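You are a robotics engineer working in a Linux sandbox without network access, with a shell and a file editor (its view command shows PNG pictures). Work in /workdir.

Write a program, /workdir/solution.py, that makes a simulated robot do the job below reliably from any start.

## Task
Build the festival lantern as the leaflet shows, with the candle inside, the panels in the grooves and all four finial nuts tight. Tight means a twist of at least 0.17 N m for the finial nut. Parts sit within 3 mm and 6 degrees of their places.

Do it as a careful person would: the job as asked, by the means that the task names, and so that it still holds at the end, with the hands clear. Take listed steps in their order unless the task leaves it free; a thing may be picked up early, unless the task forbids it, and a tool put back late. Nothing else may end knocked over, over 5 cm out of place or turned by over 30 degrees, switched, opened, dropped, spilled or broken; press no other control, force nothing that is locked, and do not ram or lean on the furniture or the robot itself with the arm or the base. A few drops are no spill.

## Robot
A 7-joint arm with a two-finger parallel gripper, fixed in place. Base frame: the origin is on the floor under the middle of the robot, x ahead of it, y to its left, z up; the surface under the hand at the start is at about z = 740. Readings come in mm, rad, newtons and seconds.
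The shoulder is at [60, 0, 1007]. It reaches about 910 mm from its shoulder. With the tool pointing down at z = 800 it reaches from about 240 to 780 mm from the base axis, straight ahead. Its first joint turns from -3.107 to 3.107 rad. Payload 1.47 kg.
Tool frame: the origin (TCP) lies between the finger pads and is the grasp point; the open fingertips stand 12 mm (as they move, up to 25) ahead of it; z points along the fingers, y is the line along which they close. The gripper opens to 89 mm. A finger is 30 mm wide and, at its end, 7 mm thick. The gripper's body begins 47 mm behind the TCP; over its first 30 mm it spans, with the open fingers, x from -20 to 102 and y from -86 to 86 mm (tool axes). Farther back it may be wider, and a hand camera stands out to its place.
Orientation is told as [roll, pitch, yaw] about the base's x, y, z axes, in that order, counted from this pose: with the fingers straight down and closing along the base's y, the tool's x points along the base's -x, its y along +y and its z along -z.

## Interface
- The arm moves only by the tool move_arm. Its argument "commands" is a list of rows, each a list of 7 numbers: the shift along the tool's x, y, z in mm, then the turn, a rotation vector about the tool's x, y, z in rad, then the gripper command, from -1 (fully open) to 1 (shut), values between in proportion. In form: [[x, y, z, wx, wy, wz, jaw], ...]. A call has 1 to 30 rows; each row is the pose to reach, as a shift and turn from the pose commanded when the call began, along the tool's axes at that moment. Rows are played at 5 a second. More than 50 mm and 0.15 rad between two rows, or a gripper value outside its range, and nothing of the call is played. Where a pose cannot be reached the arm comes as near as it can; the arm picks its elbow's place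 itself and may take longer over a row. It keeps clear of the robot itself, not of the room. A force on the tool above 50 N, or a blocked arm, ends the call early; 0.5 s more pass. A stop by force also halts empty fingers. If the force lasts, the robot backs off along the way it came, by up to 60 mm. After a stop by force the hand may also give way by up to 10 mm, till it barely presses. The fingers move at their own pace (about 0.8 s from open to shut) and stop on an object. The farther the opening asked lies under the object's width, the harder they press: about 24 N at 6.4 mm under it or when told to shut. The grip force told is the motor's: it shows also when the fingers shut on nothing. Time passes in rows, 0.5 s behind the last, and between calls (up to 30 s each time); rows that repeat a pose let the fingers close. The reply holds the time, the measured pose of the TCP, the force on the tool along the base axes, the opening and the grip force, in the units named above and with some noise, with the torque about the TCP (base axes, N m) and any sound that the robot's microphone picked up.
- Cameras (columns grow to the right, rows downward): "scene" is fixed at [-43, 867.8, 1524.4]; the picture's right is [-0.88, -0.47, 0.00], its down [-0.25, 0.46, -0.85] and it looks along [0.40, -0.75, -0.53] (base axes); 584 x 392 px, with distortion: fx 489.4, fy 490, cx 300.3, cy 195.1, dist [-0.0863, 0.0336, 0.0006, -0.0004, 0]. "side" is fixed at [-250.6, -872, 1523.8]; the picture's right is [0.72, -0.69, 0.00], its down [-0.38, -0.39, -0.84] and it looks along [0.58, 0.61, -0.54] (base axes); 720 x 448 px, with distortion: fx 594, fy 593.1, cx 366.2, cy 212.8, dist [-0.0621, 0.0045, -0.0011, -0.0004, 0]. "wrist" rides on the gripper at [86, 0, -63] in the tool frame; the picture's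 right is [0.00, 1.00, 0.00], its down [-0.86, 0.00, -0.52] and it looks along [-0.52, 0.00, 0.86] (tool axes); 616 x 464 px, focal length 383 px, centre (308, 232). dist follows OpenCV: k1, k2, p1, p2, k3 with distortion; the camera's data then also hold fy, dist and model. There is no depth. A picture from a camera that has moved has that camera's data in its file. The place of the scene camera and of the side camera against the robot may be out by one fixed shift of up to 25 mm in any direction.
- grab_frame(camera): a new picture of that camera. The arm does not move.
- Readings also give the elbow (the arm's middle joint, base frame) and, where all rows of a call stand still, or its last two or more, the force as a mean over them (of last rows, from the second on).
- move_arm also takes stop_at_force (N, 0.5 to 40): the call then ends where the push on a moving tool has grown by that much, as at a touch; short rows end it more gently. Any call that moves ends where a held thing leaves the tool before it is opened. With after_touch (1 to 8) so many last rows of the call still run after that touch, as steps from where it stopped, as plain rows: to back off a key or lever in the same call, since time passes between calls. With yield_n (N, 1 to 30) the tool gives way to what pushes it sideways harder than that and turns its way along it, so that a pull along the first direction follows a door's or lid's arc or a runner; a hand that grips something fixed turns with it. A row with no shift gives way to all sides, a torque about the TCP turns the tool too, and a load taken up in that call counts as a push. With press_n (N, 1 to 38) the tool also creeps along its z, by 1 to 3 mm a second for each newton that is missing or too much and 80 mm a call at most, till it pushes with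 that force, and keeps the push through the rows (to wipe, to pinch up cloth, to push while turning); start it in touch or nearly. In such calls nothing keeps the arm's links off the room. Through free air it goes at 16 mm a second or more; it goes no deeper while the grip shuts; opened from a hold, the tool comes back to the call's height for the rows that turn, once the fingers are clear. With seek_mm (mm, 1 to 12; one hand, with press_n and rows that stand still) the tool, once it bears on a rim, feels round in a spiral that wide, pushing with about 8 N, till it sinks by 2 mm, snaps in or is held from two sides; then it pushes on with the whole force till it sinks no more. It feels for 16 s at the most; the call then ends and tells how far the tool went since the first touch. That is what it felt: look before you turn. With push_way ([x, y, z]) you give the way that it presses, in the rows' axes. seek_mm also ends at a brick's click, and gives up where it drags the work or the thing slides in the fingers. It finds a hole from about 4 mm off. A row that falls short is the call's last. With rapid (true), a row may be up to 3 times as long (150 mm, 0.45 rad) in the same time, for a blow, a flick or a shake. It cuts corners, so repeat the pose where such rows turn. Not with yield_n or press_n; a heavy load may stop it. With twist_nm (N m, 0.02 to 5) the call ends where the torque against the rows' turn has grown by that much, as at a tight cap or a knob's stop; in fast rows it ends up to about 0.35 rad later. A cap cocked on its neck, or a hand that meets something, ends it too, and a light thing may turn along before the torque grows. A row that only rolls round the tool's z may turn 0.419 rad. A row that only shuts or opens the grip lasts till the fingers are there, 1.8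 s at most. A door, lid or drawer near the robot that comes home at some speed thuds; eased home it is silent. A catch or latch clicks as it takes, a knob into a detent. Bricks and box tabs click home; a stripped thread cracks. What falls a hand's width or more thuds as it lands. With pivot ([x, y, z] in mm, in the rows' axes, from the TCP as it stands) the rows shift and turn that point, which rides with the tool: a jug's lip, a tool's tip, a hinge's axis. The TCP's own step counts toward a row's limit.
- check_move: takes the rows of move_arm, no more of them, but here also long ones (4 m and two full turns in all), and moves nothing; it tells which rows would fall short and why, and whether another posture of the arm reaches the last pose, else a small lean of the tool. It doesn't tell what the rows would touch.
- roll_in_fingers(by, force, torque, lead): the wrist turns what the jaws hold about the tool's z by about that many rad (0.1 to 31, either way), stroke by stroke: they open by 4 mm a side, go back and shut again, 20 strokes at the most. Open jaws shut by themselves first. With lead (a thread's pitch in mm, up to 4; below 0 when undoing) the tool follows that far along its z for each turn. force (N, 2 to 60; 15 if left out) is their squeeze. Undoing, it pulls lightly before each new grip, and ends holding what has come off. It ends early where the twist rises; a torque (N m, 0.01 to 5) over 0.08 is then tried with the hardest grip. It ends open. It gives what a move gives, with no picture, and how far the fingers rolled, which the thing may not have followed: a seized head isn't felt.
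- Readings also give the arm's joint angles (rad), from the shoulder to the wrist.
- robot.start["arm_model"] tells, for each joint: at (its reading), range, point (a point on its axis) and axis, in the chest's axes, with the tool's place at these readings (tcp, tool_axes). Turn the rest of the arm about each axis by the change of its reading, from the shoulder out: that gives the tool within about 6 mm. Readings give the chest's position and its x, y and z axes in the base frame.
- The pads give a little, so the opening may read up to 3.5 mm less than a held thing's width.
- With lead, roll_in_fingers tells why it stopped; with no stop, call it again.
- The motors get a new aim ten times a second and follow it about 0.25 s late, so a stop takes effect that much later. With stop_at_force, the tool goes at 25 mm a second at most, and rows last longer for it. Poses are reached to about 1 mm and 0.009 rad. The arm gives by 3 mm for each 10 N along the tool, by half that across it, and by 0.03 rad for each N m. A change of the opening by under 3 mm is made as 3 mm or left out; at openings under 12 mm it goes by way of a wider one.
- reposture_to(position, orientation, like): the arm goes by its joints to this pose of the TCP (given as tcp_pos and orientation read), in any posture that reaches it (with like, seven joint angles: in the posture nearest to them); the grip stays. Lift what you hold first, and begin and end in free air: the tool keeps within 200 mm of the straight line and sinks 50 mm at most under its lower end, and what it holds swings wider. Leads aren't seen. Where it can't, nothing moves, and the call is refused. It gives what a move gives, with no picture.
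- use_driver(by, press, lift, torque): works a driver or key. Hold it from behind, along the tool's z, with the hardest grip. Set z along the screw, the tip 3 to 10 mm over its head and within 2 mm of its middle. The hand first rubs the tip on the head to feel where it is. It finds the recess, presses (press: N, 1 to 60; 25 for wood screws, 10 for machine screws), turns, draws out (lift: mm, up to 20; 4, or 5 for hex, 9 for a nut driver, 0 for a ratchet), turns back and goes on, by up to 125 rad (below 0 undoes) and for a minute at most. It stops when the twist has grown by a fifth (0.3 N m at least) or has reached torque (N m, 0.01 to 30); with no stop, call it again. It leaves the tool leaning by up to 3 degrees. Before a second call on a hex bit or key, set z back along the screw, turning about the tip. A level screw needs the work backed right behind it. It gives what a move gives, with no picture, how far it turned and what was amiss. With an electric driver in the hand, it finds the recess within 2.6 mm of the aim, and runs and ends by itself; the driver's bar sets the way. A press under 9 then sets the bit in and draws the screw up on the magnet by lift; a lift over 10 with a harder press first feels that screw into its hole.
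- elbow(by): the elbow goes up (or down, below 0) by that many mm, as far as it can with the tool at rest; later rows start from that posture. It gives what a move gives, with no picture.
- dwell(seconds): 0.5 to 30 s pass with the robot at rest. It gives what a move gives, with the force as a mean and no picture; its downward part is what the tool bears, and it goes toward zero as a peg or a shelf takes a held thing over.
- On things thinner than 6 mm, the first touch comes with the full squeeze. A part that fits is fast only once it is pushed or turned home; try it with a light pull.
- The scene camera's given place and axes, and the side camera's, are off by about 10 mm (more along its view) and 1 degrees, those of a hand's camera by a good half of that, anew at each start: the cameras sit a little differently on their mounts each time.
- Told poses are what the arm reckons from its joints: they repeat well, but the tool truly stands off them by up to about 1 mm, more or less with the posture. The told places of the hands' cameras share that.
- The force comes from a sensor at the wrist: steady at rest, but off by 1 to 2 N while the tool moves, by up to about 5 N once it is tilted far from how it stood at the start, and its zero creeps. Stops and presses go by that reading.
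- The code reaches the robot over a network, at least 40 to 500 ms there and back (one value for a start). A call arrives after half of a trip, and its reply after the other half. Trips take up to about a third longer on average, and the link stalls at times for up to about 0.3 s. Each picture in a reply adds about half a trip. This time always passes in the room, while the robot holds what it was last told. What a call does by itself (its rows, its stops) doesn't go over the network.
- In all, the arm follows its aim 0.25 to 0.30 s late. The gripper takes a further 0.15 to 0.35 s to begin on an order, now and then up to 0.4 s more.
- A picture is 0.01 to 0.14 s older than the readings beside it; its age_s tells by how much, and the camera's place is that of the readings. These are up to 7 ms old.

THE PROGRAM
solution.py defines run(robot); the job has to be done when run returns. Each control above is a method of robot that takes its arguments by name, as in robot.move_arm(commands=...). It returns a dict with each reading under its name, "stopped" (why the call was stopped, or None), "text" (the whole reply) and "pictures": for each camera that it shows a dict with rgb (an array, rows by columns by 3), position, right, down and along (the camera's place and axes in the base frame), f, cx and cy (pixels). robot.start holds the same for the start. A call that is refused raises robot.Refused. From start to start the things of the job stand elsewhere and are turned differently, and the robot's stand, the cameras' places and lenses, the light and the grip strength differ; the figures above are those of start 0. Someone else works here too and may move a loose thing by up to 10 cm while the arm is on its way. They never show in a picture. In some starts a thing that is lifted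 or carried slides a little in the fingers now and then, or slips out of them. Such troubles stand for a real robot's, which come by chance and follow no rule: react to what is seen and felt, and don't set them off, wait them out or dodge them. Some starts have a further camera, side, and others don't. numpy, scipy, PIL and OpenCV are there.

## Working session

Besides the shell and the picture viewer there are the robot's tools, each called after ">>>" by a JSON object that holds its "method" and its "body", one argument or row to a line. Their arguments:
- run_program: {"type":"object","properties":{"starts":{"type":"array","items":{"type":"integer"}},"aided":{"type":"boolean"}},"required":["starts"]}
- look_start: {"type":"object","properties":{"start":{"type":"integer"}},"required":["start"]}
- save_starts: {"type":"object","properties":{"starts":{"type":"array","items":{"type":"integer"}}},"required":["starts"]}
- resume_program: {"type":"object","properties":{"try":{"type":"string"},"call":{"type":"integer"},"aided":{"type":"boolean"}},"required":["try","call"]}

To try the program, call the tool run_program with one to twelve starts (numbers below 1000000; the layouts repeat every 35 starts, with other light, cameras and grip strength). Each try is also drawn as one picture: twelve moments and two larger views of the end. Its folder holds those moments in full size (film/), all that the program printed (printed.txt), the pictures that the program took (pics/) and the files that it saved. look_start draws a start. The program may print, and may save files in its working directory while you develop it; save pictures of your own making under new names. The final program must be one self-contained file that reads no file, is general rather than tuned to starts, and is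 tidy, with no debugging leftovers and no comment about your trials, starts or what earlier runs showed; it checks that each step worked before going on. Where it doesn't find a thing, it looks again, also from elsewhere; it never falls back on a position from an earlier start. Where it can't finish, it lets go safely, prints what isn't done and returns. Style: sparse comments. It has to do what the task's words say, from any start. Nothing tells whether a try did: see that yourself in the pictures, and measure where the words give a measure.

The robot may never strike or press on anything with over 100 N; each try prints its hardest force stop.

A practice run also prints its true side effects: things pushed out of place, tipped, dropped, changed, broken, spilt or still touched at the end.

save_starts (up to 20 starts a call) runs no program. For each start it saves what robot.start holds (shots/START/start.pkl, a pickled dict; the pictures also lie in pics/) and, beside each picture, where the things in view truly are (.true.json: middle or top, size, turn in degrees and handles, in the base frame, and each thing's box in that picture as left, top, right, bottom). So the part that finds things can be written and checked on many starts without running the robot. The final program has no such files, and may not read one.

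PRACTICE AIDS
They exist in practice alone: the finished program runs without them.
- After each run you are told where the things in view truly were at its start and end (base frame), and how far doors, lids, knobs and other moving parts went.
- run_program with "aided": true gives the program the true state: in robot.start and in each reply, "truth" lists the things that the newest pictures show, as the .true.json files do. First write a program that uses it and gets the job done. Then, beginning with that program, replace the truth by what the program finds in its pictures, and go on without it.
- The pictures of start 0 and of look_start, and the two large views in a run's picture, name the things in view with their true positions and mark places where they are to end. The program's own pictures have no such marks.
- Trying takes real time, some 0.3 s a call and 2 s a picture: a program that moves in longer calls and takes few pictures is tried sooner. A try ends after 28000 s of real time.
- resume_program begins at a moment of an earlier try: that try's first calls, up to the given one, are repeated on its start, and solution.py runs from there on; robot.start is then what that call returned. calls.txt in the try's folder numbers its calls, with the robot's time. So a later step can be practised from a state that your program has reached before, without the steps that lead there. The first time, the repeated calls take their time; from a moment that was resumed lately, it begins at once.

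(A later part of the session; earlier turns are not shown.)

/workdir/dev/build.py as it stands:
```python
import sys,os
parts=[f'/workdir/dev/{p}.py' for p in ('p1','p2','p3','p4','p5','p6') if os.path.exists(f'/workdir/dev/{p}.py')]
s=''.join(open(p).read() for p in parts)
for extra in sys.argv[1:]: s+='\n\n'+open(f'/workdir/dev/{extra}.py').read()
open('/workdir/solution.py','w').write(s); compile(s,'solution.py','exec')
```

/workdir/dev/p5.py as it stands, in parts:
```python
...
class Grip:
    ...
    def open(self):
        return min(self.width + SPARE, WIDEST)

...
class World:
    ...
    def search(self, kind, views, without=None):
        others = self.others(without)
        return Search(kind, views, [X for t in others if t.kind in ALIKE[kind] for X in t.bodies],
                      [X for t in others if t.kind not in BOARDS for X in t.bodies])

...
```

```bash
cd /workdir && sed -n '/take post/,/SETBACK/p' runs/027_start68/log.txt | head -22 | grep lower | sed -E 's/.*high ([0-9.]+) \[ *([0-9.]+) +([0-9.]+) .*\] \[(.*)\] gap.*/\2 \3 \1/' | awk '{printf "(%.1f,%.1f)%.1f ", $1-373.7,$2-376.7,$3}'; echo; python3 - <<'EOF'
import glob,re,collections
for kind in ('candle','post','panel','roof','nut'):
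    c=[]
    for f in sorted(glob.glob('/workdir/runs/02[1-7]*/log.txt')):
        k=None;n=0
        for l in open(f):
            m=re.search(r'\] take (\w+)',l)
            if m: k=m[1]; n=0
            if ' lower ' in l: n+=1
            if re.search(r'\] in |doesn.t go in',l) and k==kind: c.append(n); k=None
    print(kind,sorted(collections.Counter(c).items()))
EOF
```

```text
(0.0,0.0)117.9 (1.4,-0.7)118.8 (0.0,0.9)118.5 (-0.7,1.0)118.1 (-1.6,0.3)118.7 (-0.5,-1.4)118.7 (0.9,-1.3)118.7 (2.1,-0.2)118.7 (2.6,1.1)118.6 (1.6,1.6)118.3 (-0.3,2.2)118.0 (-1.6,2.2)118.4 (-2.3,1.2)118.3 (-2.5,-0.2)118.5 (-1.7,-1.8)118.6 (-1.3,-2.5)118.6 (0.1,-2.4)118.4 (1.4,-2.8)118.6 (2.5,-1.4)118.8 
candle [(1, 13), (3, 1)]
post [(1, 53), (2, 1), (3, 1), (6, 1), (19, 1)]
panel [(1, 45), (2, 2), (3, 2), (5, 1), (11, 1), (12, 1), (19, 1)]
roof [(1, 7), (3, 1), (21, 1)]
nut [(1, 24), (3, 2), (7, 2)]
```

```bash
cd /workdir
cp solution.py dev/old/sol_027.py; cat > dev/c1.py <<'EOF'
CAP=2400; MISS=4; NOSCREW=True
EOF
python3 dev/build.py dbg c1
```

```text
(no output)
```

>>> {"method": "run_program", "body": {
  "starts": [36,37,41,43,46,48],
  "aided": true
}}

```text
start 36: the program ran to its end; ended at 933 s after 422 calls; force stops 0; side effects: none; picture: runs/028_start36/film.png
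truly, at the start (base frame, mm): lantern base middle [611.0, 446.0, 810.0], turned -116.0 degrees; electric candle middle [509.0, 282.0, 774.0], turned 59.0 degrees; lantern roof middle [462.0, 635.0, 767.0], turned -32.0 degrees; grooved post middle [280.0, 569.0, 802.0], turned -39.0 degrees; grooved post middle [335.0, 525.0, 802.0], turned 51.0 degrees; grooved post middle [236.0, 515.0, 802.0], turned 141.0 degrees; grooved post middle [291.0, 471.0, 802.0], turned -129.0 degrees; lantern panel middle [669.0, 172.0, 799.0], turned -17.0 degrees; lantern panel middle [684.0, 220.0, 799.0], turned -17.0 degrees; lantern panel middle [698.0, 268.0, 799.0], turned -17.0 degrees; lantern panel middle [712.0, 316.0, 799.0], turned -17.0 degrees; finial nut middle [783.0, 30.0, 750.0], turned 114.0 degrees; finial nut middle [515.0, 132.0, 752.0], turned -101.0 degrees; finial nut middle [755.0, 13.0, 752.0], turned 3.0 degrees; finial nut middle [611.0, 69.0, 752.0], turned -72.0 degrees; post holder middle [286.0, 520.0, 755.0], turned -39.0 degrees
truly, at the end (base frame, mm): lantern base middle [503.0, 410.0, 810.0], turned -116.0 degrees; electric candle middle [503.0, 411.0, 796.0], turned 78.0 degrees; lantern roof middle [503.0, 410.0, 889.0], turned -26.0 degrees; grooved post middle [439.0, 388.0, 812.0], turned -25.0 degrees; grooved post middle [525.0, 346.0, 812.0], turned 64.0 degrees; grooved post middle [567.0, 433.0, 812.0], turned 154.0 degrees; grooved post middle [481.0, 475.0, 812.0], turned -116.0 degrees; lantern panel middle [524.0, 454.0, 814.0], turned -26.0 degrees; lantern panel middle [482.0, 367.0, 814.0], turned -26.0 degrees; lantern panel middle [546.0, 390.0, 814.0], turned 64.0 degrees; lantern panel middle [460.0, 432.0, 814.0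], turned 64.0 degrees; finial nut middle [525.0, 346.0, 886.0], turned -162.0 degrees; finial nut middle [439.0, 388.0, 886.0], turned -66.0 degrees; finial nut middle [481.0, 474.0, 886.0], turned 53.0 degrees; finial nut middle [567.0, 433.0, 886.0], turned -38.0 degrees; panel holder middle [690.0, 243.0, 753.0], turned -16.0 degrees
Setback: the nut has left the fingers
END {'candle': 1, 'post': 4, 'panel': 4, 'roof': 1, 'nut': 4} tight 4 932s real 1049s cpu 44

start 37: the program ran to its end; ended at 859 s after 390 calls; force stops 0; side effects: none; picture: runs/028_start37/film.png
truly, at the start (base frame, mm): lantern base middle [438.0, 445.0, 810.0], turned -80.0 degrees; electric candle middle [208.0, 477.0, 774.0], turned -89.0 degrees; lantern roof middle [452.0, 748.0, 767.0], turned 167.0 degrees; grooved post middle [189.0, 659.0, 802.0], turned -55.0 degrees; grooved post middle [228.0, 601.0, 802.0], turned 35.0 degrees; grooved post middle [131.0, 619.0, 802.0], turned 125.0 degrees; grooved post middle [171.0, 562.0, 802.0], turned -145.0 degrees; lantern panel middle [500.0, 268.0, 799.0], turned -58.0 degrees; lantern panel middle [542.0, 294.0, 799.0], turned -58.0 degrees; lantern panel middle [584.0, 321.0, 799.0], turned -58.0 degrees; lantern panel middle [627.0, 348.0, 799.0], turned -58.0 degrees; finial nut middle [569.0, 154.0, 752.0], turned 121.0 degrees; finial nut middle [623.0, 84.0, 750.0], turned 125.0 degrees; finial nut middle [803.0, 202.0, 752.0], turned 168.0 degrees; finial nut middle [672.0, 240.0, 752.0], turned -47.0 degrees; panel holder middle [564.0, 308.0, 753.0], turned -58.0 degrees
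truly, at the end (base frame, mm): lantern base middle [438.0, 445.0, 810.0], turned -80.0 degrees; electric candle middle [439.0, 445.0, 796.0], turned -140.0 degrees; lantern roof middle [439.0, 444.0, 889.0], turned 99.0 degrees; grooved post middle [399.0, 389.0, 812.0], turned 10.0 degrees; grooved post middle [383.0, 484.0, 812.0], turned -81.0 degrees; grooved post middle [478.0, 500.0, 812.0], turned -170.0 degrees; grooved post middle [494.0, 405.0, 812.0], turned 101.0 degrees; lantern panel middle [486.0, 452.0, 814.0], turned 99.0 degrees; lantern panel middle [431.0, 491.0, 814.0], turned 10.0 degrees; lantern panel middle [392.0, 436.0, 814.0], turned 99.0 degrees; lantern panel middle [446.0, 397.0, 814.0], turned 9.0 degrees; finial nut middle [478.0, 500.0, 886.0], turned 160.0 degrees; finial nut middle [399.0, 389.0, 886.0], turned -138.0 degrees; finial nut middle [383.0, 484.0, 886.0], turned -124.0 degrees; finial nut middle [494.0, 405.0, 886.0], turned -8.0 degrees; post holder middle [180.0, 610.0, 755.0], turned -56.0 degrees
END {'candle': 1, 'post': 4, 'panel': 4, 'roof': 1, 'nut': 4} tight 4 858s real 1012s cpu 41

start 41: the program ran to its end; ended at 930 s after 513 calls; force stops 0; side effects: none; picture: runs/028_start41/film.png
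truly, at the start (base frame, mm): lantern base middle [381.0, 290.0, 810.0], turned 59.0 degrees; electric candle middle [299.0, 378.0, 774.0], turned -40.0 degrees; lantern roof middle [334.0, 569.0, 767.0], turned -113.0 degrees; grooved post middle [129.0, 572.0, 802.0], turned -59.0 degrees; grooved post middle [165.0, 512.0, 802.0], turned 31.0 degrees; grooved post middle [69.0, 536.0, 802.0], turned 121.0 degrees; grooved post middle [104.0, 476.0, 802.0], turned -149.0 degrees; lantern panel middle [428.0, 105.0, 799.0], turned -42.0 degrees; lantern panel middle [461.0, 142.0, 799.0], turned -42.0 degrees; lantern panel middle [495.0, 179.0, 799.0], turned -42.0 degrees; lantern panel middle [528.0, 216.0, 799.0], turned -42.0 degrees; finial nut middle [581.0, 60.0, 754.0], turned -96.0 degrees; finial nut middle [612.0, 387.0, 752.0], turned 49.0 degrees; finial nut middle [555.0, 424.0, 752.0], turned 137.0 degrees; finial nut middle [636.0, -1.0, 752.0], turned 89.0 degrees; panel holder middle [479.0, 161.0, 753.0], turned -42.0 degrees
truly, at the end (base frame, mm): lantern base middle [380.0, 290.0, 810.0], turned 58.0 degrees; electric candle middle [380.0, 291.0, 796.0], turned -2.0 degrees; lantern roof middle [380.0, 291.0, 889.0], turned -122.0 degrees; grooved post middle [314.0, 275.0, 812.0], turned -31.0 degrees; grooved post middle [365.0, 357.0, 812.0], turned -122.0 degrees; grooved post middle [396.0, 224.0, 812.0], turned 59.0 degrees; grooved post middle [446.0, 306.0, 812.0], turned 147.0 degrees; lantern panel middle [406.0, 332.0, 814.0], turned -32.0 degrees; lantern panel middle [355.0, 249.0, 814.0], turned -32.0 degrees; lantern panel middle [421.0, 265.0, 814.0], turned 58.0 degrees; lantern panel middle [339.0, 316.0, 814.0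], turned 58.0 degrees; finial nut middle [314.0, 275.0, 886.0], turned -2.0 degrees; finial nut middle [396.0, 224.0, 886.0], turned 122.0 degrees; finial nut middle [365.0, 356.0, 886.0], turned -124.0 degrees; finial nut middle [446.0, 306.0, 886.0], turned 121.0 degrees; panel holder middle [476.0, 158.0, 753.0], turned -42.0 degrees
Setback: the nut has left the fingers
Setback: the fingers didn't get the nut
Setback: the nut has left the fingers
END {'candle': 1, 'post': 4, 'panel': 4, 'roof': 1, 'nut': 4} tight 4 930s real 1073s cpu 61

start 43: the program ran to its end; ended at 824 s after 410 calls; force stops 0; side effects: none; picture: runs/028_start43/film.png
truly, at the start (base frame, mm): lantern base middle [375.0, -34.0, 810.0], turned -126.0 degrees; electric candle middle [375.0, -250.0, 774.0], turned 47.0 degrees; lantern roof middle [588.0, -56.0, 767.0], turned 145.0 degrees; grooved post middle [448.0, 245.0, 802.0], turned -88.0 degrees; grooved post middle [451.0, 175.0, 802.0], turned 2.0 degrees; grooved post middle [378.0, 242.0, 802.0], turned 92.0 degrees; grooved post middle [381.0, 172.0, 802.0], turned -178.0 degrees; lantern panel middle [448.0, -236.0, 799.0], turned -99.0 degrees; lantern panel middle [497.0, -244.0, 799.0], turned -99.0 degrees; lantern panel middle [547.0, -252.0, 799.0], turned -99.0 degrees; lantern panel middle [596.0, -260.0, 799.0], turned -99.0 degrees; finial nut middle [607.0, -495.0, 752.0], turned 73.0 degrees; finial nut middle [659.0, -402.0, 752.0], turned 103.0 degrees; finial nut middle [667.0, -256.0, 752.0], turned -116.0 degrees; finial nut middle [603.0, -401.0, 752.0], turned -134.0 degrees; panel holder middle [523.0, -248.0, 753.0], turned -99.0 degrees
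truly, at the end (base frame, mm): lantern base middle [374.0, -34.0, 810.0], turned -126.0 degrees; electric candle middle [375.0, -33.0, 796.0], turned 160.0 degrees; lantern roof middle [375.0, -33.0, 889.0], turned 143.0 degrees; grooved post middle [364.0, 33.0, 812.0], turned -126.0 degrees; grooved post middle [307.0, -44.0, 812.0], turned -37.0 degrees; grooved post middle [385.0, -101.0, 812.0], turned 54.0 degrees; grooved post middle [442.0, -23.0, 812.0], turned 144.0 degrees; lantern panel middle [414.0, -62.0, 814.0], turned 54.0 degrees; lantern panel middle [403.0, 5.0, 814.0], turned -36.0 degrees; lantern panel middle [336.0, -5.0, 814.0], turned 53.0 degrees; lantern panel middle [346.0, -72.0, 814.0], turned -36.0 degrees; finial nut middle [364.0, 33.0, 886.0], turned 171.0 degrees; finial nut middle [385.0, -101.0, 886.0], turned -38.0 degrees; finial nut middle [441.0, -23.0, 886.0], turned -92.0 degrees; finial nut middle [307.0, -44.0, 886.0], turned -141.0 degrees; post holder middle [414.0, 209.0, 755.0], turned -88.0 degrees
Setback: the nut has moved
END {'candle': 1, 'post': 4, 'panel': 4, 'roof': 1, 'nut': 4} tight 4 824s real 976s cpu 44

start 46: the program ran to its end; ended at 737 s after 387 calls; force stops 0; side effects: none; picture: runs/028_start46/film.png
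truly, at the start (base frame, mm): lantern base middle [514.0, 444.0, 810.0], turned 12.0 degrees; electric candle middle [372.0, 353.0, 774.0], turned -35.0 degrees; lantern roof middle [383.0, 661.0, 767.0], turned -127.0 degrees; grooved post middle [172.0, 506.0, 802.0], turned -34.0 degrees; grooved post middle [231.0, 467.0, 802.0], turned 56.0 degrees; grooved post middle [134.0, 448.0, 802.0], turned 146.0 degrees; grooved post middle [192.0, 409.0, 802.0], turned -124.0 degrees; lantern panel middle [586.0, 238.0, 799.0], turned -51.0 degrees; lantern panel middle [624.0, 270.0, 799.0], turned -51.0 degrees; lantern panel middle [663.0, 302.0, 799.0], turned -51.0 degrees; lantern panel middle [702.0, 333.0, 799.0], turned -51.0 degrees; finial nut middle [424.0, 130.0, 752.0], turned -179.0 degrees; finial nut middle [474.0, 282.0, 752.0], turned 67.0 degrees; finial nut middle [709.0, 181.0, 764.0], turned 131.0 degrees; finial nut middle [751.0, 253.0, 752.0], turned -35.0 degrees; post holder middle [182.0, 457.0, 755.0], turned -34.0 degrees
truly, at the end (base frame, mm): lantern base middle [490.0, 420.0, 810.0], turned 12.0 degrees; electric candle middle [491.0, 420.0, 796.0], turned -98.0 degrees; lantern roof middle [490.0, 420.0, 889.0], turned -168.0 degrees; grooved post middle [434.0, 457.0, 812.0], turned -78.0 degrees; grooved post middle [453.0, 363.0, 812.0], turned 12.0 degrees; grooved post middle [547.0, 383.0, 812.0], turned 103.0 degrees; grooved post middle [528.0, 477.0, 812.0], turned -168.0 degrees; lantern panel middle [537.0, 430.0, 814.0], turned 102.0 degrees; lantern panel middle [481.0, 467.0, 814.0], turned 12.0 degrees; lantern panel middle [444.0, 411.0, 814.0], turned 102.0 degrees; lantern panel middle [501.0, 373.0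, 814.0], turned 12.0 degrees; finial nut middle [453.0, 363.0, 886.0], turned -153.0 degrees; finial nut middle [547.0, 383.0, 886.0], turned 78.0 degrees; finial nut middle [527.0, 477.0, 886.0], turned 128.0 degrees; finial nut middle [433.0, 457.0, 886.0], turned -97.0 degrees; post holder middle [182.0, 457.0, 755.0], turned -34.0 degrees
END {'candle': 1, 'post': 4, 'panel': 4, 'roof': 1, 'nut': 4} tight 4 737s real 893s cpu 37

start 48: the program ran to its end; ended at 847 s after 381 calls; force stops 0; side effects: none; picture: runs/028_start48/film.png
truly, at the start (base frame, mm): lantern base middle [437.0, 280.0, 810.0], turned 93.0 degrees; electric candle middle [606.0, 379.0, 774.0], turned -100.0 degrees; lantern roof middle [505.0, 629.0, 767.0], turned 37.0 degrees; grooved post middle [259.0, 486.0, 802.0], turned -29.0 degrees; grooved post middle [320.0, 452.0, 802.0], turned 61.0 degrees; grooved post middle [225.0, 425.0, 802.0], turned 151.0 degrees; grooved post middle [286.0, 391.0, 802.0], turned -119.0 degrees; lantern panel middle [628.0, 210.0, 799.0], turned -39.0 degrees; lantern panel middle [659.0, 249.0, 799.0], turned -39.0 degrees; lantern panel middle [691.0, 288.0, 799.0], turned -39.0 degrees; lantern panel middle [722.0, 327.0, 799.0], turned -39.0 degrees; finial nut middle [861.0, 50.0, 752.0], turned 67.0 degrees; finial nut middle [733.0, 84.0, 752.0], turned 33.0 degrees; finial nut middle [773.0, 123.0, 752.0], turned 61.0 degrees; finial nut middle [526.0, 126.0, 752.0], turned -63.0 degrees; post holder middle [273.0, 438.0, 755.0], turned -29.0 degrees
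truly, at the end (base frame, mm): lantern base middle [437.0, 280.0, 810.0], turned 93.0 degrees; electric candle middle [437.0, 281.0, 796.0], turned -113.0 degrees; lantern roof middle [437.0, 281.0, 889.0], turned 3.0 degrees; grooved post middle [386.0, 325.0, 812.0], turned -87.0 degrees; grooved post middle [391.0, 230.0, 812.0], turned 4.0 degrees; grooved post middle [487.0, 235.0, 812.0], turned 93.0 degrees; grooved post middle [482.0, 331.0, 812.0], turned -177.0 degrees; lantern panel middle [485.0, 284.0, 814.0], turned 93.0 degrees; lantern panel middle [435.0, 328.0, 814.0], turned 3.0 degrees; lantern panel middle [389.0, 278.0, 814.0], turned 93.0 degrees; lantern panel middle [439.0, 232.0, 814.0], turned 3.0 degrees; finial nut middle [386.0, 325.0, 886.0], turned 113.0 degrees; finial nut middle [482.0, 331.0, 886.0], turned 110.0 degrees; finial nut middle [487.0, 235.0, 886.0], turned 111.0 degrees; finial nut middle [391.0, 230.0, 886.0], turned -44.0 degrees; post holder middle [273.0, 438.0, 755.0], turned -30.0 degrees
END {'candle': 1, 'post': 4, 'panel': 4, 'roof': 1, 'nut': 4} tight 4 847s real 988s cpu 39
```

```bash
cd /workdir; ls dev; wc -l dev/p*.py; cat dev/build.py
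```

```text
__pycache__
all.pkl
build.py
c1.py
c6.npy
cal.pkl
dbg.py
few.py
ground.pkl
lib0.py
off.py
old
p1.py
p2.py
p3.py
p4.py
p5.py
p6.py
state0.pkl
t_fall.py
t_flat.py
t_grip.py
t_map.py
t_meas.py
t_nut.py
t_nut2.py
t_nutfall.py
t_plan.py
t_search.py
t_stock.py
vis0.py
x1.py
x2.py
x3.py
x4.py
x5.py
x6.py
x7.py
x8.py
x9.py
xc.py
  119 dev/p1.py
  239 dev/p2.py
  313 dev/p3.py
  147 dev/p4.py
  573 dev/p5.py
  403 dev/p6.py
 1794 total
import sys,os
parts=[f'/workdir/dev/{p}.py' for p in ('p1','p2','p3','p4','p5','p6') if os.path.exists(f'/workdir/dev/{p}.py')]
s=''.join(open(p).read() for p in parts)
for extra in sys.argv[1:]: s+='\n\n'+open(f'/workdir/dev/{extra}.py').read()
open('/workdir/solution.py','w').write(s); compile(s,'solution.py','exec')
```

```bash
cd /workdir; cat dev/p1.py dev/p2.py
```

```text
"""Builds the festival lantern: candle, four posts, four panels, roof, four finial nuts.

Lengths are in mm, angles in rad, poses are 4 x 4 matrices. Parts are found with the hand's
camera by fitting their outlines; each is seated by feel and then checked.
"""
import itertools
from dataclasses import dataclass

import cv2
import numpy as np
from scipy.spatial import ConvexHull
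from scipy.spatial.transform import Rotation

TABLE = 740.0
SHOULDER = np.array([60.0, 0.0, 1007.0])
UP = np.array([0.0, 0.0, 1.0])
QUARTER = np.pi / 2


# ---------------------------------------------------------------- geometry

def pose(p=(0, 0, 0), w=(0, 0, 0)):
    T = np.eye(4)
    T[:3, :3] = cv2.Rodrigues(np.array(w, float))[0]
    T[:3, 3] = p
    return T


def flat(x, y, z, yaw=0.0):
    return pose((x, y, z), (0, 0, yaw))


def inv(T):
    out = np.eye(4)
    out[:3, :3] = T[:3, :3].T
    out[:3, 3] = -T[:3, :3].T @ T[:3, 3]
    return out


def apply(T, X):
    return np.asarray(X, float) @ T[:3, :3].T + T[:3, 3]


def nudged(T, shift=(0, 0, 0), turn=(0, 0, 0)):
    """T shifted, and turned about its own origin, both along the outer frame's axes."""
    out = pose(T[:3, 3] + shift, turn)
    out[:3, :3] = out[:3, :3] @ T[:3, :3]
    return out


def rotvec(T):
    return Rotation.from_matrix(T[:3, :3]).as_rotvec()


def yaw_of(T):
    return np.arctan2(T[1, 0], T[0, 0])


def tilt_of(T):
    return np.arccos(np.clip(T[2, 2], -1, 1))


def wrap(a, period=2 * np.pi):
    return (a + period / 2) % period - period / 2


def apart(A, B):
    return np.linalg.norm(A[:2, 3] - B[:2, 3])


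def azimuth(p):
    return np.arctan2(p[1] - SHOULDER[1], p[0] - SHOULDER[0])


def radius(p):
    return np.hypot(p[0] - SHOULDER[0], p[1] - SHOULDER[1])


def downward(p, heading):
    """Tool pose with the fingers straight down and the camera side toward `heading`."""
    return flat(*p, heading) @ np.diag([1.0, -1, -1, 1])


def lifted(T, height):
    return nudged(T, (0, 0, height))


def backed(T, distance):
    """The tool pose T drawn back upward, square to the line along which the fingers close."""
    way = UP - T[2, 1] * T[:3, 1]
    return nudged(T, distance * way / np.linalg.norm(way))


def leaned(T, angle):
    """T turned so that its fingers point farther away from the robot."""
    az = azimuth(T[:3, 3])
    return nudged(T, turn=angle * np.array([np.sin(az), -np.cos(az), 0]))


def box(x0, x1, y0, y1, z0, z1):
    return np.array(list(itertools.product((x0, x1), (y0, y1), (z0, z1))), float)


def lathe(*rings, at=(0, 0), n=24):
    """Corners of a round body; each ring is (radius, height)."""
    a = np.arange(n) * 2 * np.pi / n
    return np.vstack([np.c_[at[0] + r * np.cos(a), at[1] + r * np.sin(a), np.full(n, z)] for r, z in rings])


def surface(bodies, step):
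    """Points all over the faces of convex bodies."""
    points = []
    for corners in bodies:
        for a, b, c in corners[ConvexHull(corners).simplices]:
            n = int(max(np.linalg.norm(d) for d in (b - a, c - a, c - b)) / step) + 1
            u, v = np.nonzero(np.add.outer(np.arange(n + 1), np.arange(n + 1)) <= n)
            points.append(a + np.outer(u / n, b - a) + np.outer(v / n, c - a))
    points = np.vstack([*bodies, *points])
    return points[np.unique((points / step).round(), axis=0, return_index=True)[1]]


# ---------------------------------------------------------------- pictures

class Eye:
    """The hand's camera: the correction of its told pose, and the table's colour as it shows it."""

    def __init__(self, pictures):
        self.fix = np.eye(4)
        greys = sorted((c for c in map(table_colour, pictures) if c is not None), key=lambda c: c[0] / c[2])
        self.grey = np.median(greys[:3], 0)


def table_colour(rgb):
    px = rgb[:320:4, ::4].reshape(-1, 3).astype(float)
    top = px.max(1)
    plain = px[(top - px.min(1) < 0.28 * top) & (top > 80)]
    if len(plain) < 200:
        return None
    cool = plain[:, 2] / plain[:, 0]
    return np.median(plain[cool >= np.median(cool)], 0)


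class View:
    """A picture, with the bodies of the fingers and of what they hold."""

    def __init__(self, pic, hand, eye):
        self.eye, self.hand = eye, hand
        self.f, self.centre = pic["f"], np.array([pic["cx"], pic["cy"]]) - 0.5
        axes = np.array([pic["right"], pic["down"], pic["along"]]).T
        self.told = pose(pic["position"], Rotation.from_matrix(axes).as_rotvec())
        here = table_colour(pic["rgb"])
        gain = 1.0 if here is None else np.clip(here.mean() / eye.grey.mean(), 0.75, 1.3)
        self.rgb = pic["rgb"]
        self.white = (eye.grey * gain).astype(np.float32)
        self.h, self.w = self.rgb.shape[:2]
        self.maps = {}

    @property
    def pose(self):
        return self.told @ self.eye.fix

    def project(self, X, camera=None):
        Y = apply(inv(self.pose if camera is None else camera), X)
        return Y[..., :2] / np.maximum(Y[..., 2:], 1.0) * self.f + self.centre

    def rays(self, uv):
        d = (np.asarray(uv, float) - self.centre) / self.f
        return np.concatenate([d, np.ones_like(d[..., :1])], -1) @ self.pose[:3, :3].T

    def on_level(self, uv, z):
        d, o = self.rays(uv), self.pose[:3, 3]
        return o + d * (z - o[2]) / np.minimum(d[..., 2:], -1e-3)

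    def map(self, name):
        """How much each pixel looks like a material: about 1 on it, 0 on the table."""
        if name not in self.maps:
            r, g, b = cv2.split(cv2.GaussianBlur(self.rgb.astype(np.float32), (0, 0), 0.6) / self.white)
            light = (r + g + b) / 3
            if name == "brass":
                m = 1.6 * (g - b) / (g + b + 0.2)
            elif name == "trim":
                m = 1.3 * (g - b)
            elif name == "red":
                m = 2.2 * (r - g) / (r + g + 0.2)
            elif name == "scarlet":
                m = np.clip((r - g - 0.3) / 0.2, 0, 1)
            elif name == "brown":
                m = np.clip((0.8 - g) / 0.3, 0, 1) * np.clip(12 * (r - b) / (r + b + 0.1), 0, 1) * (1 - self.map("scarlet"))
            elif name == "lantern":
                m = self.map("brown") + self.map("scarlet")
            elif name == "ivory":
                m = np.clip(np.minimum.reduce([self.map("brass") / 0.05, (0.32 - self.map("brass")) / 0.08, (g - 0.5) / 0.2]), 0, 1)
            elif name == "cream":
                m = np.minimum(10 * (g - b) / (g + b + 0.2), 1) + np.clip(light - 1.1, 0, 0.5)
            elif name == "wood":
                m = np.clip(np.minimum(self.map("brass") / 0.25, (0.7 - self.map("brass")) / 0.2), 0, 1)
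                m *= np.clip((0.7 - self.map("red")) / 0.25, 0, 1)
            elif name == "board":
                m = np.where((g < 0.6) & (self.map("red") > 0.3), np.float32(np.nan), self.map("wood"))
            elif name == "nut":
                m = np.clip((self.map("brass") - 0.45) / 0.3, 0, 1) * np.clip((g - 0.2) / 0.2, 0, 1)
            elif name == "wax":
                m = np.clip((light - 1.05) / 0.2, 0, 1) * np.clip(self.map("brass") / 0.08, 0, 1)
            elif name == "paper":
                m = np.clip((light - 1.02) / 0.12, 0, 1) * np.clip((0.3 - self.map("brass")) / 0.1, 0, 1)
            elif name == "print":
                m = np.maximum(self.map("paper"), 2 * self.map("red"))
            elif name == "table":
                m = np.clip((0.055 - np.abs(r - b) / (r + b + 0.1)) / 0.02, 0, 1) * (np.abs(light - 1) < 0.3)
            elif name == "gold":
                m = (r + g) / 2
            elif name == "shade":
                m = np.log(self.map("gold") + 0.15)
            elif name == "dark":
                m = 1.4 * (1 - g)
            elif name == "hole":
                m = 2 * (1 - r)
            else:
                m = light
            self.maps[name] = m
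        return self.maps[name]

    def sample(self, image, uv, border=np.nan):
        uv = uv.astype(np.float32)
        return cv2.remap(image, uv[..., 0], uv[..., 1], cv2.INTER_LINEAR,
                         borderMode=cv2.BORDER_CONSTANT, borderValue=(border,) * 3)

    def levels(self, material, X, hidden=()):
        """A material's level, from 0 to 1, at rows of points; nan where they are out of sight."""
        return self.sample(np.where(self.covered(hidden) > 0, np.float32(np.nan), np.clip(self.map(material), 0, 1)), self.project(X))

    def paint(self, polygons, grow=0):
        mask = np.zeros((self.h, self.w), np.uint8)
        for uv in polygons:
            hull = cv2.convexHull(np.clip(uv * 16, -2e5, 2e5).round().astype(np.int32))
            cv2.fillConvexPoly(mask, hull, 1, shift=4)
        return cv2.dilate(mask, np.ones((2 * grow + 1,) * 2, np.uint8)) if grow else mask

    def covered(self, bodies):
        """Pixels that the hand or the given bodies cover."""
        eye = self.pose
        ahead = [X for X in bodies if ((X - eye[:3, 3]) @ eye[:3, 2]).min() > 10]
        return self.paint(map(self.project, self.hand), 4) | self.paint(map(self.project, ahead), 2)


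def fingertip(gap):
    return np.interp(gap, [0, 4, 13, 24, 36, 44, 55, 66.7, 78, 88.8],
                     [24.2, 24.6, 24.9, 25.0, 24.3, 23.5, 21.7, 19.2, 16.0, 12.0])


def fingers(gap):
    y, z = gap / 2, fingertip(gap)
    one = np.vstack([box(-15, 15, y, y + 7, z, z), box(-17, 17, y, y + 24, z - 60, z - 60)])
    return [one, one * [1, -1, 1]]


def edge_points(view, shape, T, hidden, reach, spacing=3.0):
    """Outline points of a shape (own frame), their normals, and where the picture has that edge."""
    uvs = [view.project(apply(T, corners)) for corners, _ in shape]
    covered = view.covered(hidden)
    steps = np.arange(-reach - 1.5, reach + 1.51, 0.5)
    out = []
    for material in sorted({m for _, m in shape if m}):
        X, N = [], []
        for (corners, m), uv in zip(shape, uvs):
            if m != material or np.abs(uv).max() > 5000:
                continue
            ring = cv2.convexHull(uv.astype(np.float32), returnPoints=False)[:, 0]
            ring = np.r_[ring, ring[0]]
            d = np.diff(uv[ring], axis=0)
            along = np.r_[0, np.cumsum(np.linalg.norm(d, axis=1) + 1e-9)]
            n = max(3, int(along[-1] / spacing))
            s = (np.arange(n) + 0.5) * along[-1] / n
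            k = np.searchsorted(along, s) - 1
            length = (along[k + 1] - along[k])[:, None]
            t = (s - along[k])[:, None] / length
            X.append(corners[ring[k]] * (1 - t) + corners[ring[k + 1]] * t)
            N.append(d[k, ::-1] * [1, -1] / length)
        if not X:
            continue
        X, N = np.vstack(X), np.vstack(N)
        uv = view.project(apply(T, X))
        solid = view.paint([u for (_, m), u in zip(shape, uvs) if m == material])
        other = view.paint([u for (_, m), u in zip(shape, uvs) if not m], 1)
        free = view.sample(solid, (uv + 2 * N)[None], 1)[0] == 0
        free &= view.sample(covered | other, uv[None], 1)[0] == 0
        if not free.any():
            continue
        X, N, uv = X[free], N[free], uv[free]
        line = uv[:, None] + steps[:, None] * N[:, None]
        side = N[:, None, ::-1] * [1, -1]
        profile = sum(view.sample(view.map(material), line + k * side) for k in (-1, 0, 1)) / 3
        seen = np.isfinite(profile).all(1)
        X, N, uv, profile = X[seen], N[seen], uv[seen], profile[seen]
        drop, at = profile[:, :-4] - profile[:, 4:], steps[2:-2]
        k = 1 + np.argmax((drop * (1 - 0.4 * (at / reach) ** 2))[:, 1:-1], 1)
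        a, b, c = (drop[np.arange(len(k)), k + j] for j in (-1, 0, 1))
        offset = at[k] + 0.25 * np.clip((c - a) / np.maximum(2 * b - a - c, 1e-6), -2, 2)
        weight = np.clip((b - 0.06) / 0.14, 0, 1) * (b >= np.maximum(a, c) - 0.01)
        out.append((X, N, uv + offset[:, None] * N, weight))
    if not out:
        return np.zeros((0, 3)), np.zeros((0, 2)), np.zeros((0, 2)), np.zeros(0)
    return tuple(np.concatenate(part) for part in zip(*out))


def misfit(view, T, edges, camera=None):
    X, N, found, _ = edges
    return ((found - view.project(apply(T, X), camera)) * N).sum(1)


ON_TABLE = (30, 30, 0, 0, 0, 0.3)
ROUND = (30, 30, 0, 0, 0, 0)
ANYHOW = (3, 3, 3, 0.05, 0.05, 0.05)


def fit(views, shape, T, leeway=ON_TABLE, hidden=(), reaches=(8, 4, 2.5)):
    """Moves a shape onto the pictures' edges. Gives its pose, the share of outline that fits, and its count."""
    leeway = np.array(leeway, float)
    free = leeway > 0
    x = np.zeros(free.sum() + 1)

    def placed(x):
        d = np.zeros(6)
        d[free] = x[:-1] * leeway[free]
        return nudged(T, d[:3], d[3:])

    for reach in reaches:
        edges = [edge_points(v, shape, placed(x), hidden, reach) for v in views]
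        weight = np.concatenate([e[3] for e in edges])
        if weight.sum() < 8:
            return T, 0.0, 0

        def errors(x):
            P = placed(x)
            return np.concatenate([misfit(v, P, e) for v, e in zip(views, edges)]) - x[-1]

        x = robust_solve(errors, x, weight, np.r_[np.ones(len(x) - 1), 4.0], reach / 4)
    good = (np.abs(errors(x)) < 1.2) & (weight > 0.3)
    return placed(x), good.mean(), int(good.sum())


def best_fit(views, shape, T, leeway, hidden):
    """The fit with the most outline behind it, from T and from places a little round it."""
    starts = [T] + [nudged(T, d) for d in lathe((4.5, 0), n=6)]
    return max((fit(views, shape, S, leeway, hidden) for S in starts), key=lambda f: f[2])


def robust_solve(errors, x, weight, prior, scale):
    """Least squares that discounts errors beyond `scale`, with a pull of each unknown toward zero."""
    for _ in range(2):
        e = errors(x)
        J = np.stack([(errors(x + step) - e) / 1e-4 for step in np.eye(len(x)) * 1e-4], 1)
        dx = np.zeros(len(x))
        for widen in (4, 2, 1, 1, 1, 1):
            w = weight / (1 + ((e + J @ dx) / (scale * widen)) ** 2)
            dx = -np.linalg.solve(J.T @ (J * w[:, None]) + np.diag(prior ** 2), J.T @ (w * e) + prior ** 2 * x)
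        x = x + dx
    return x
```

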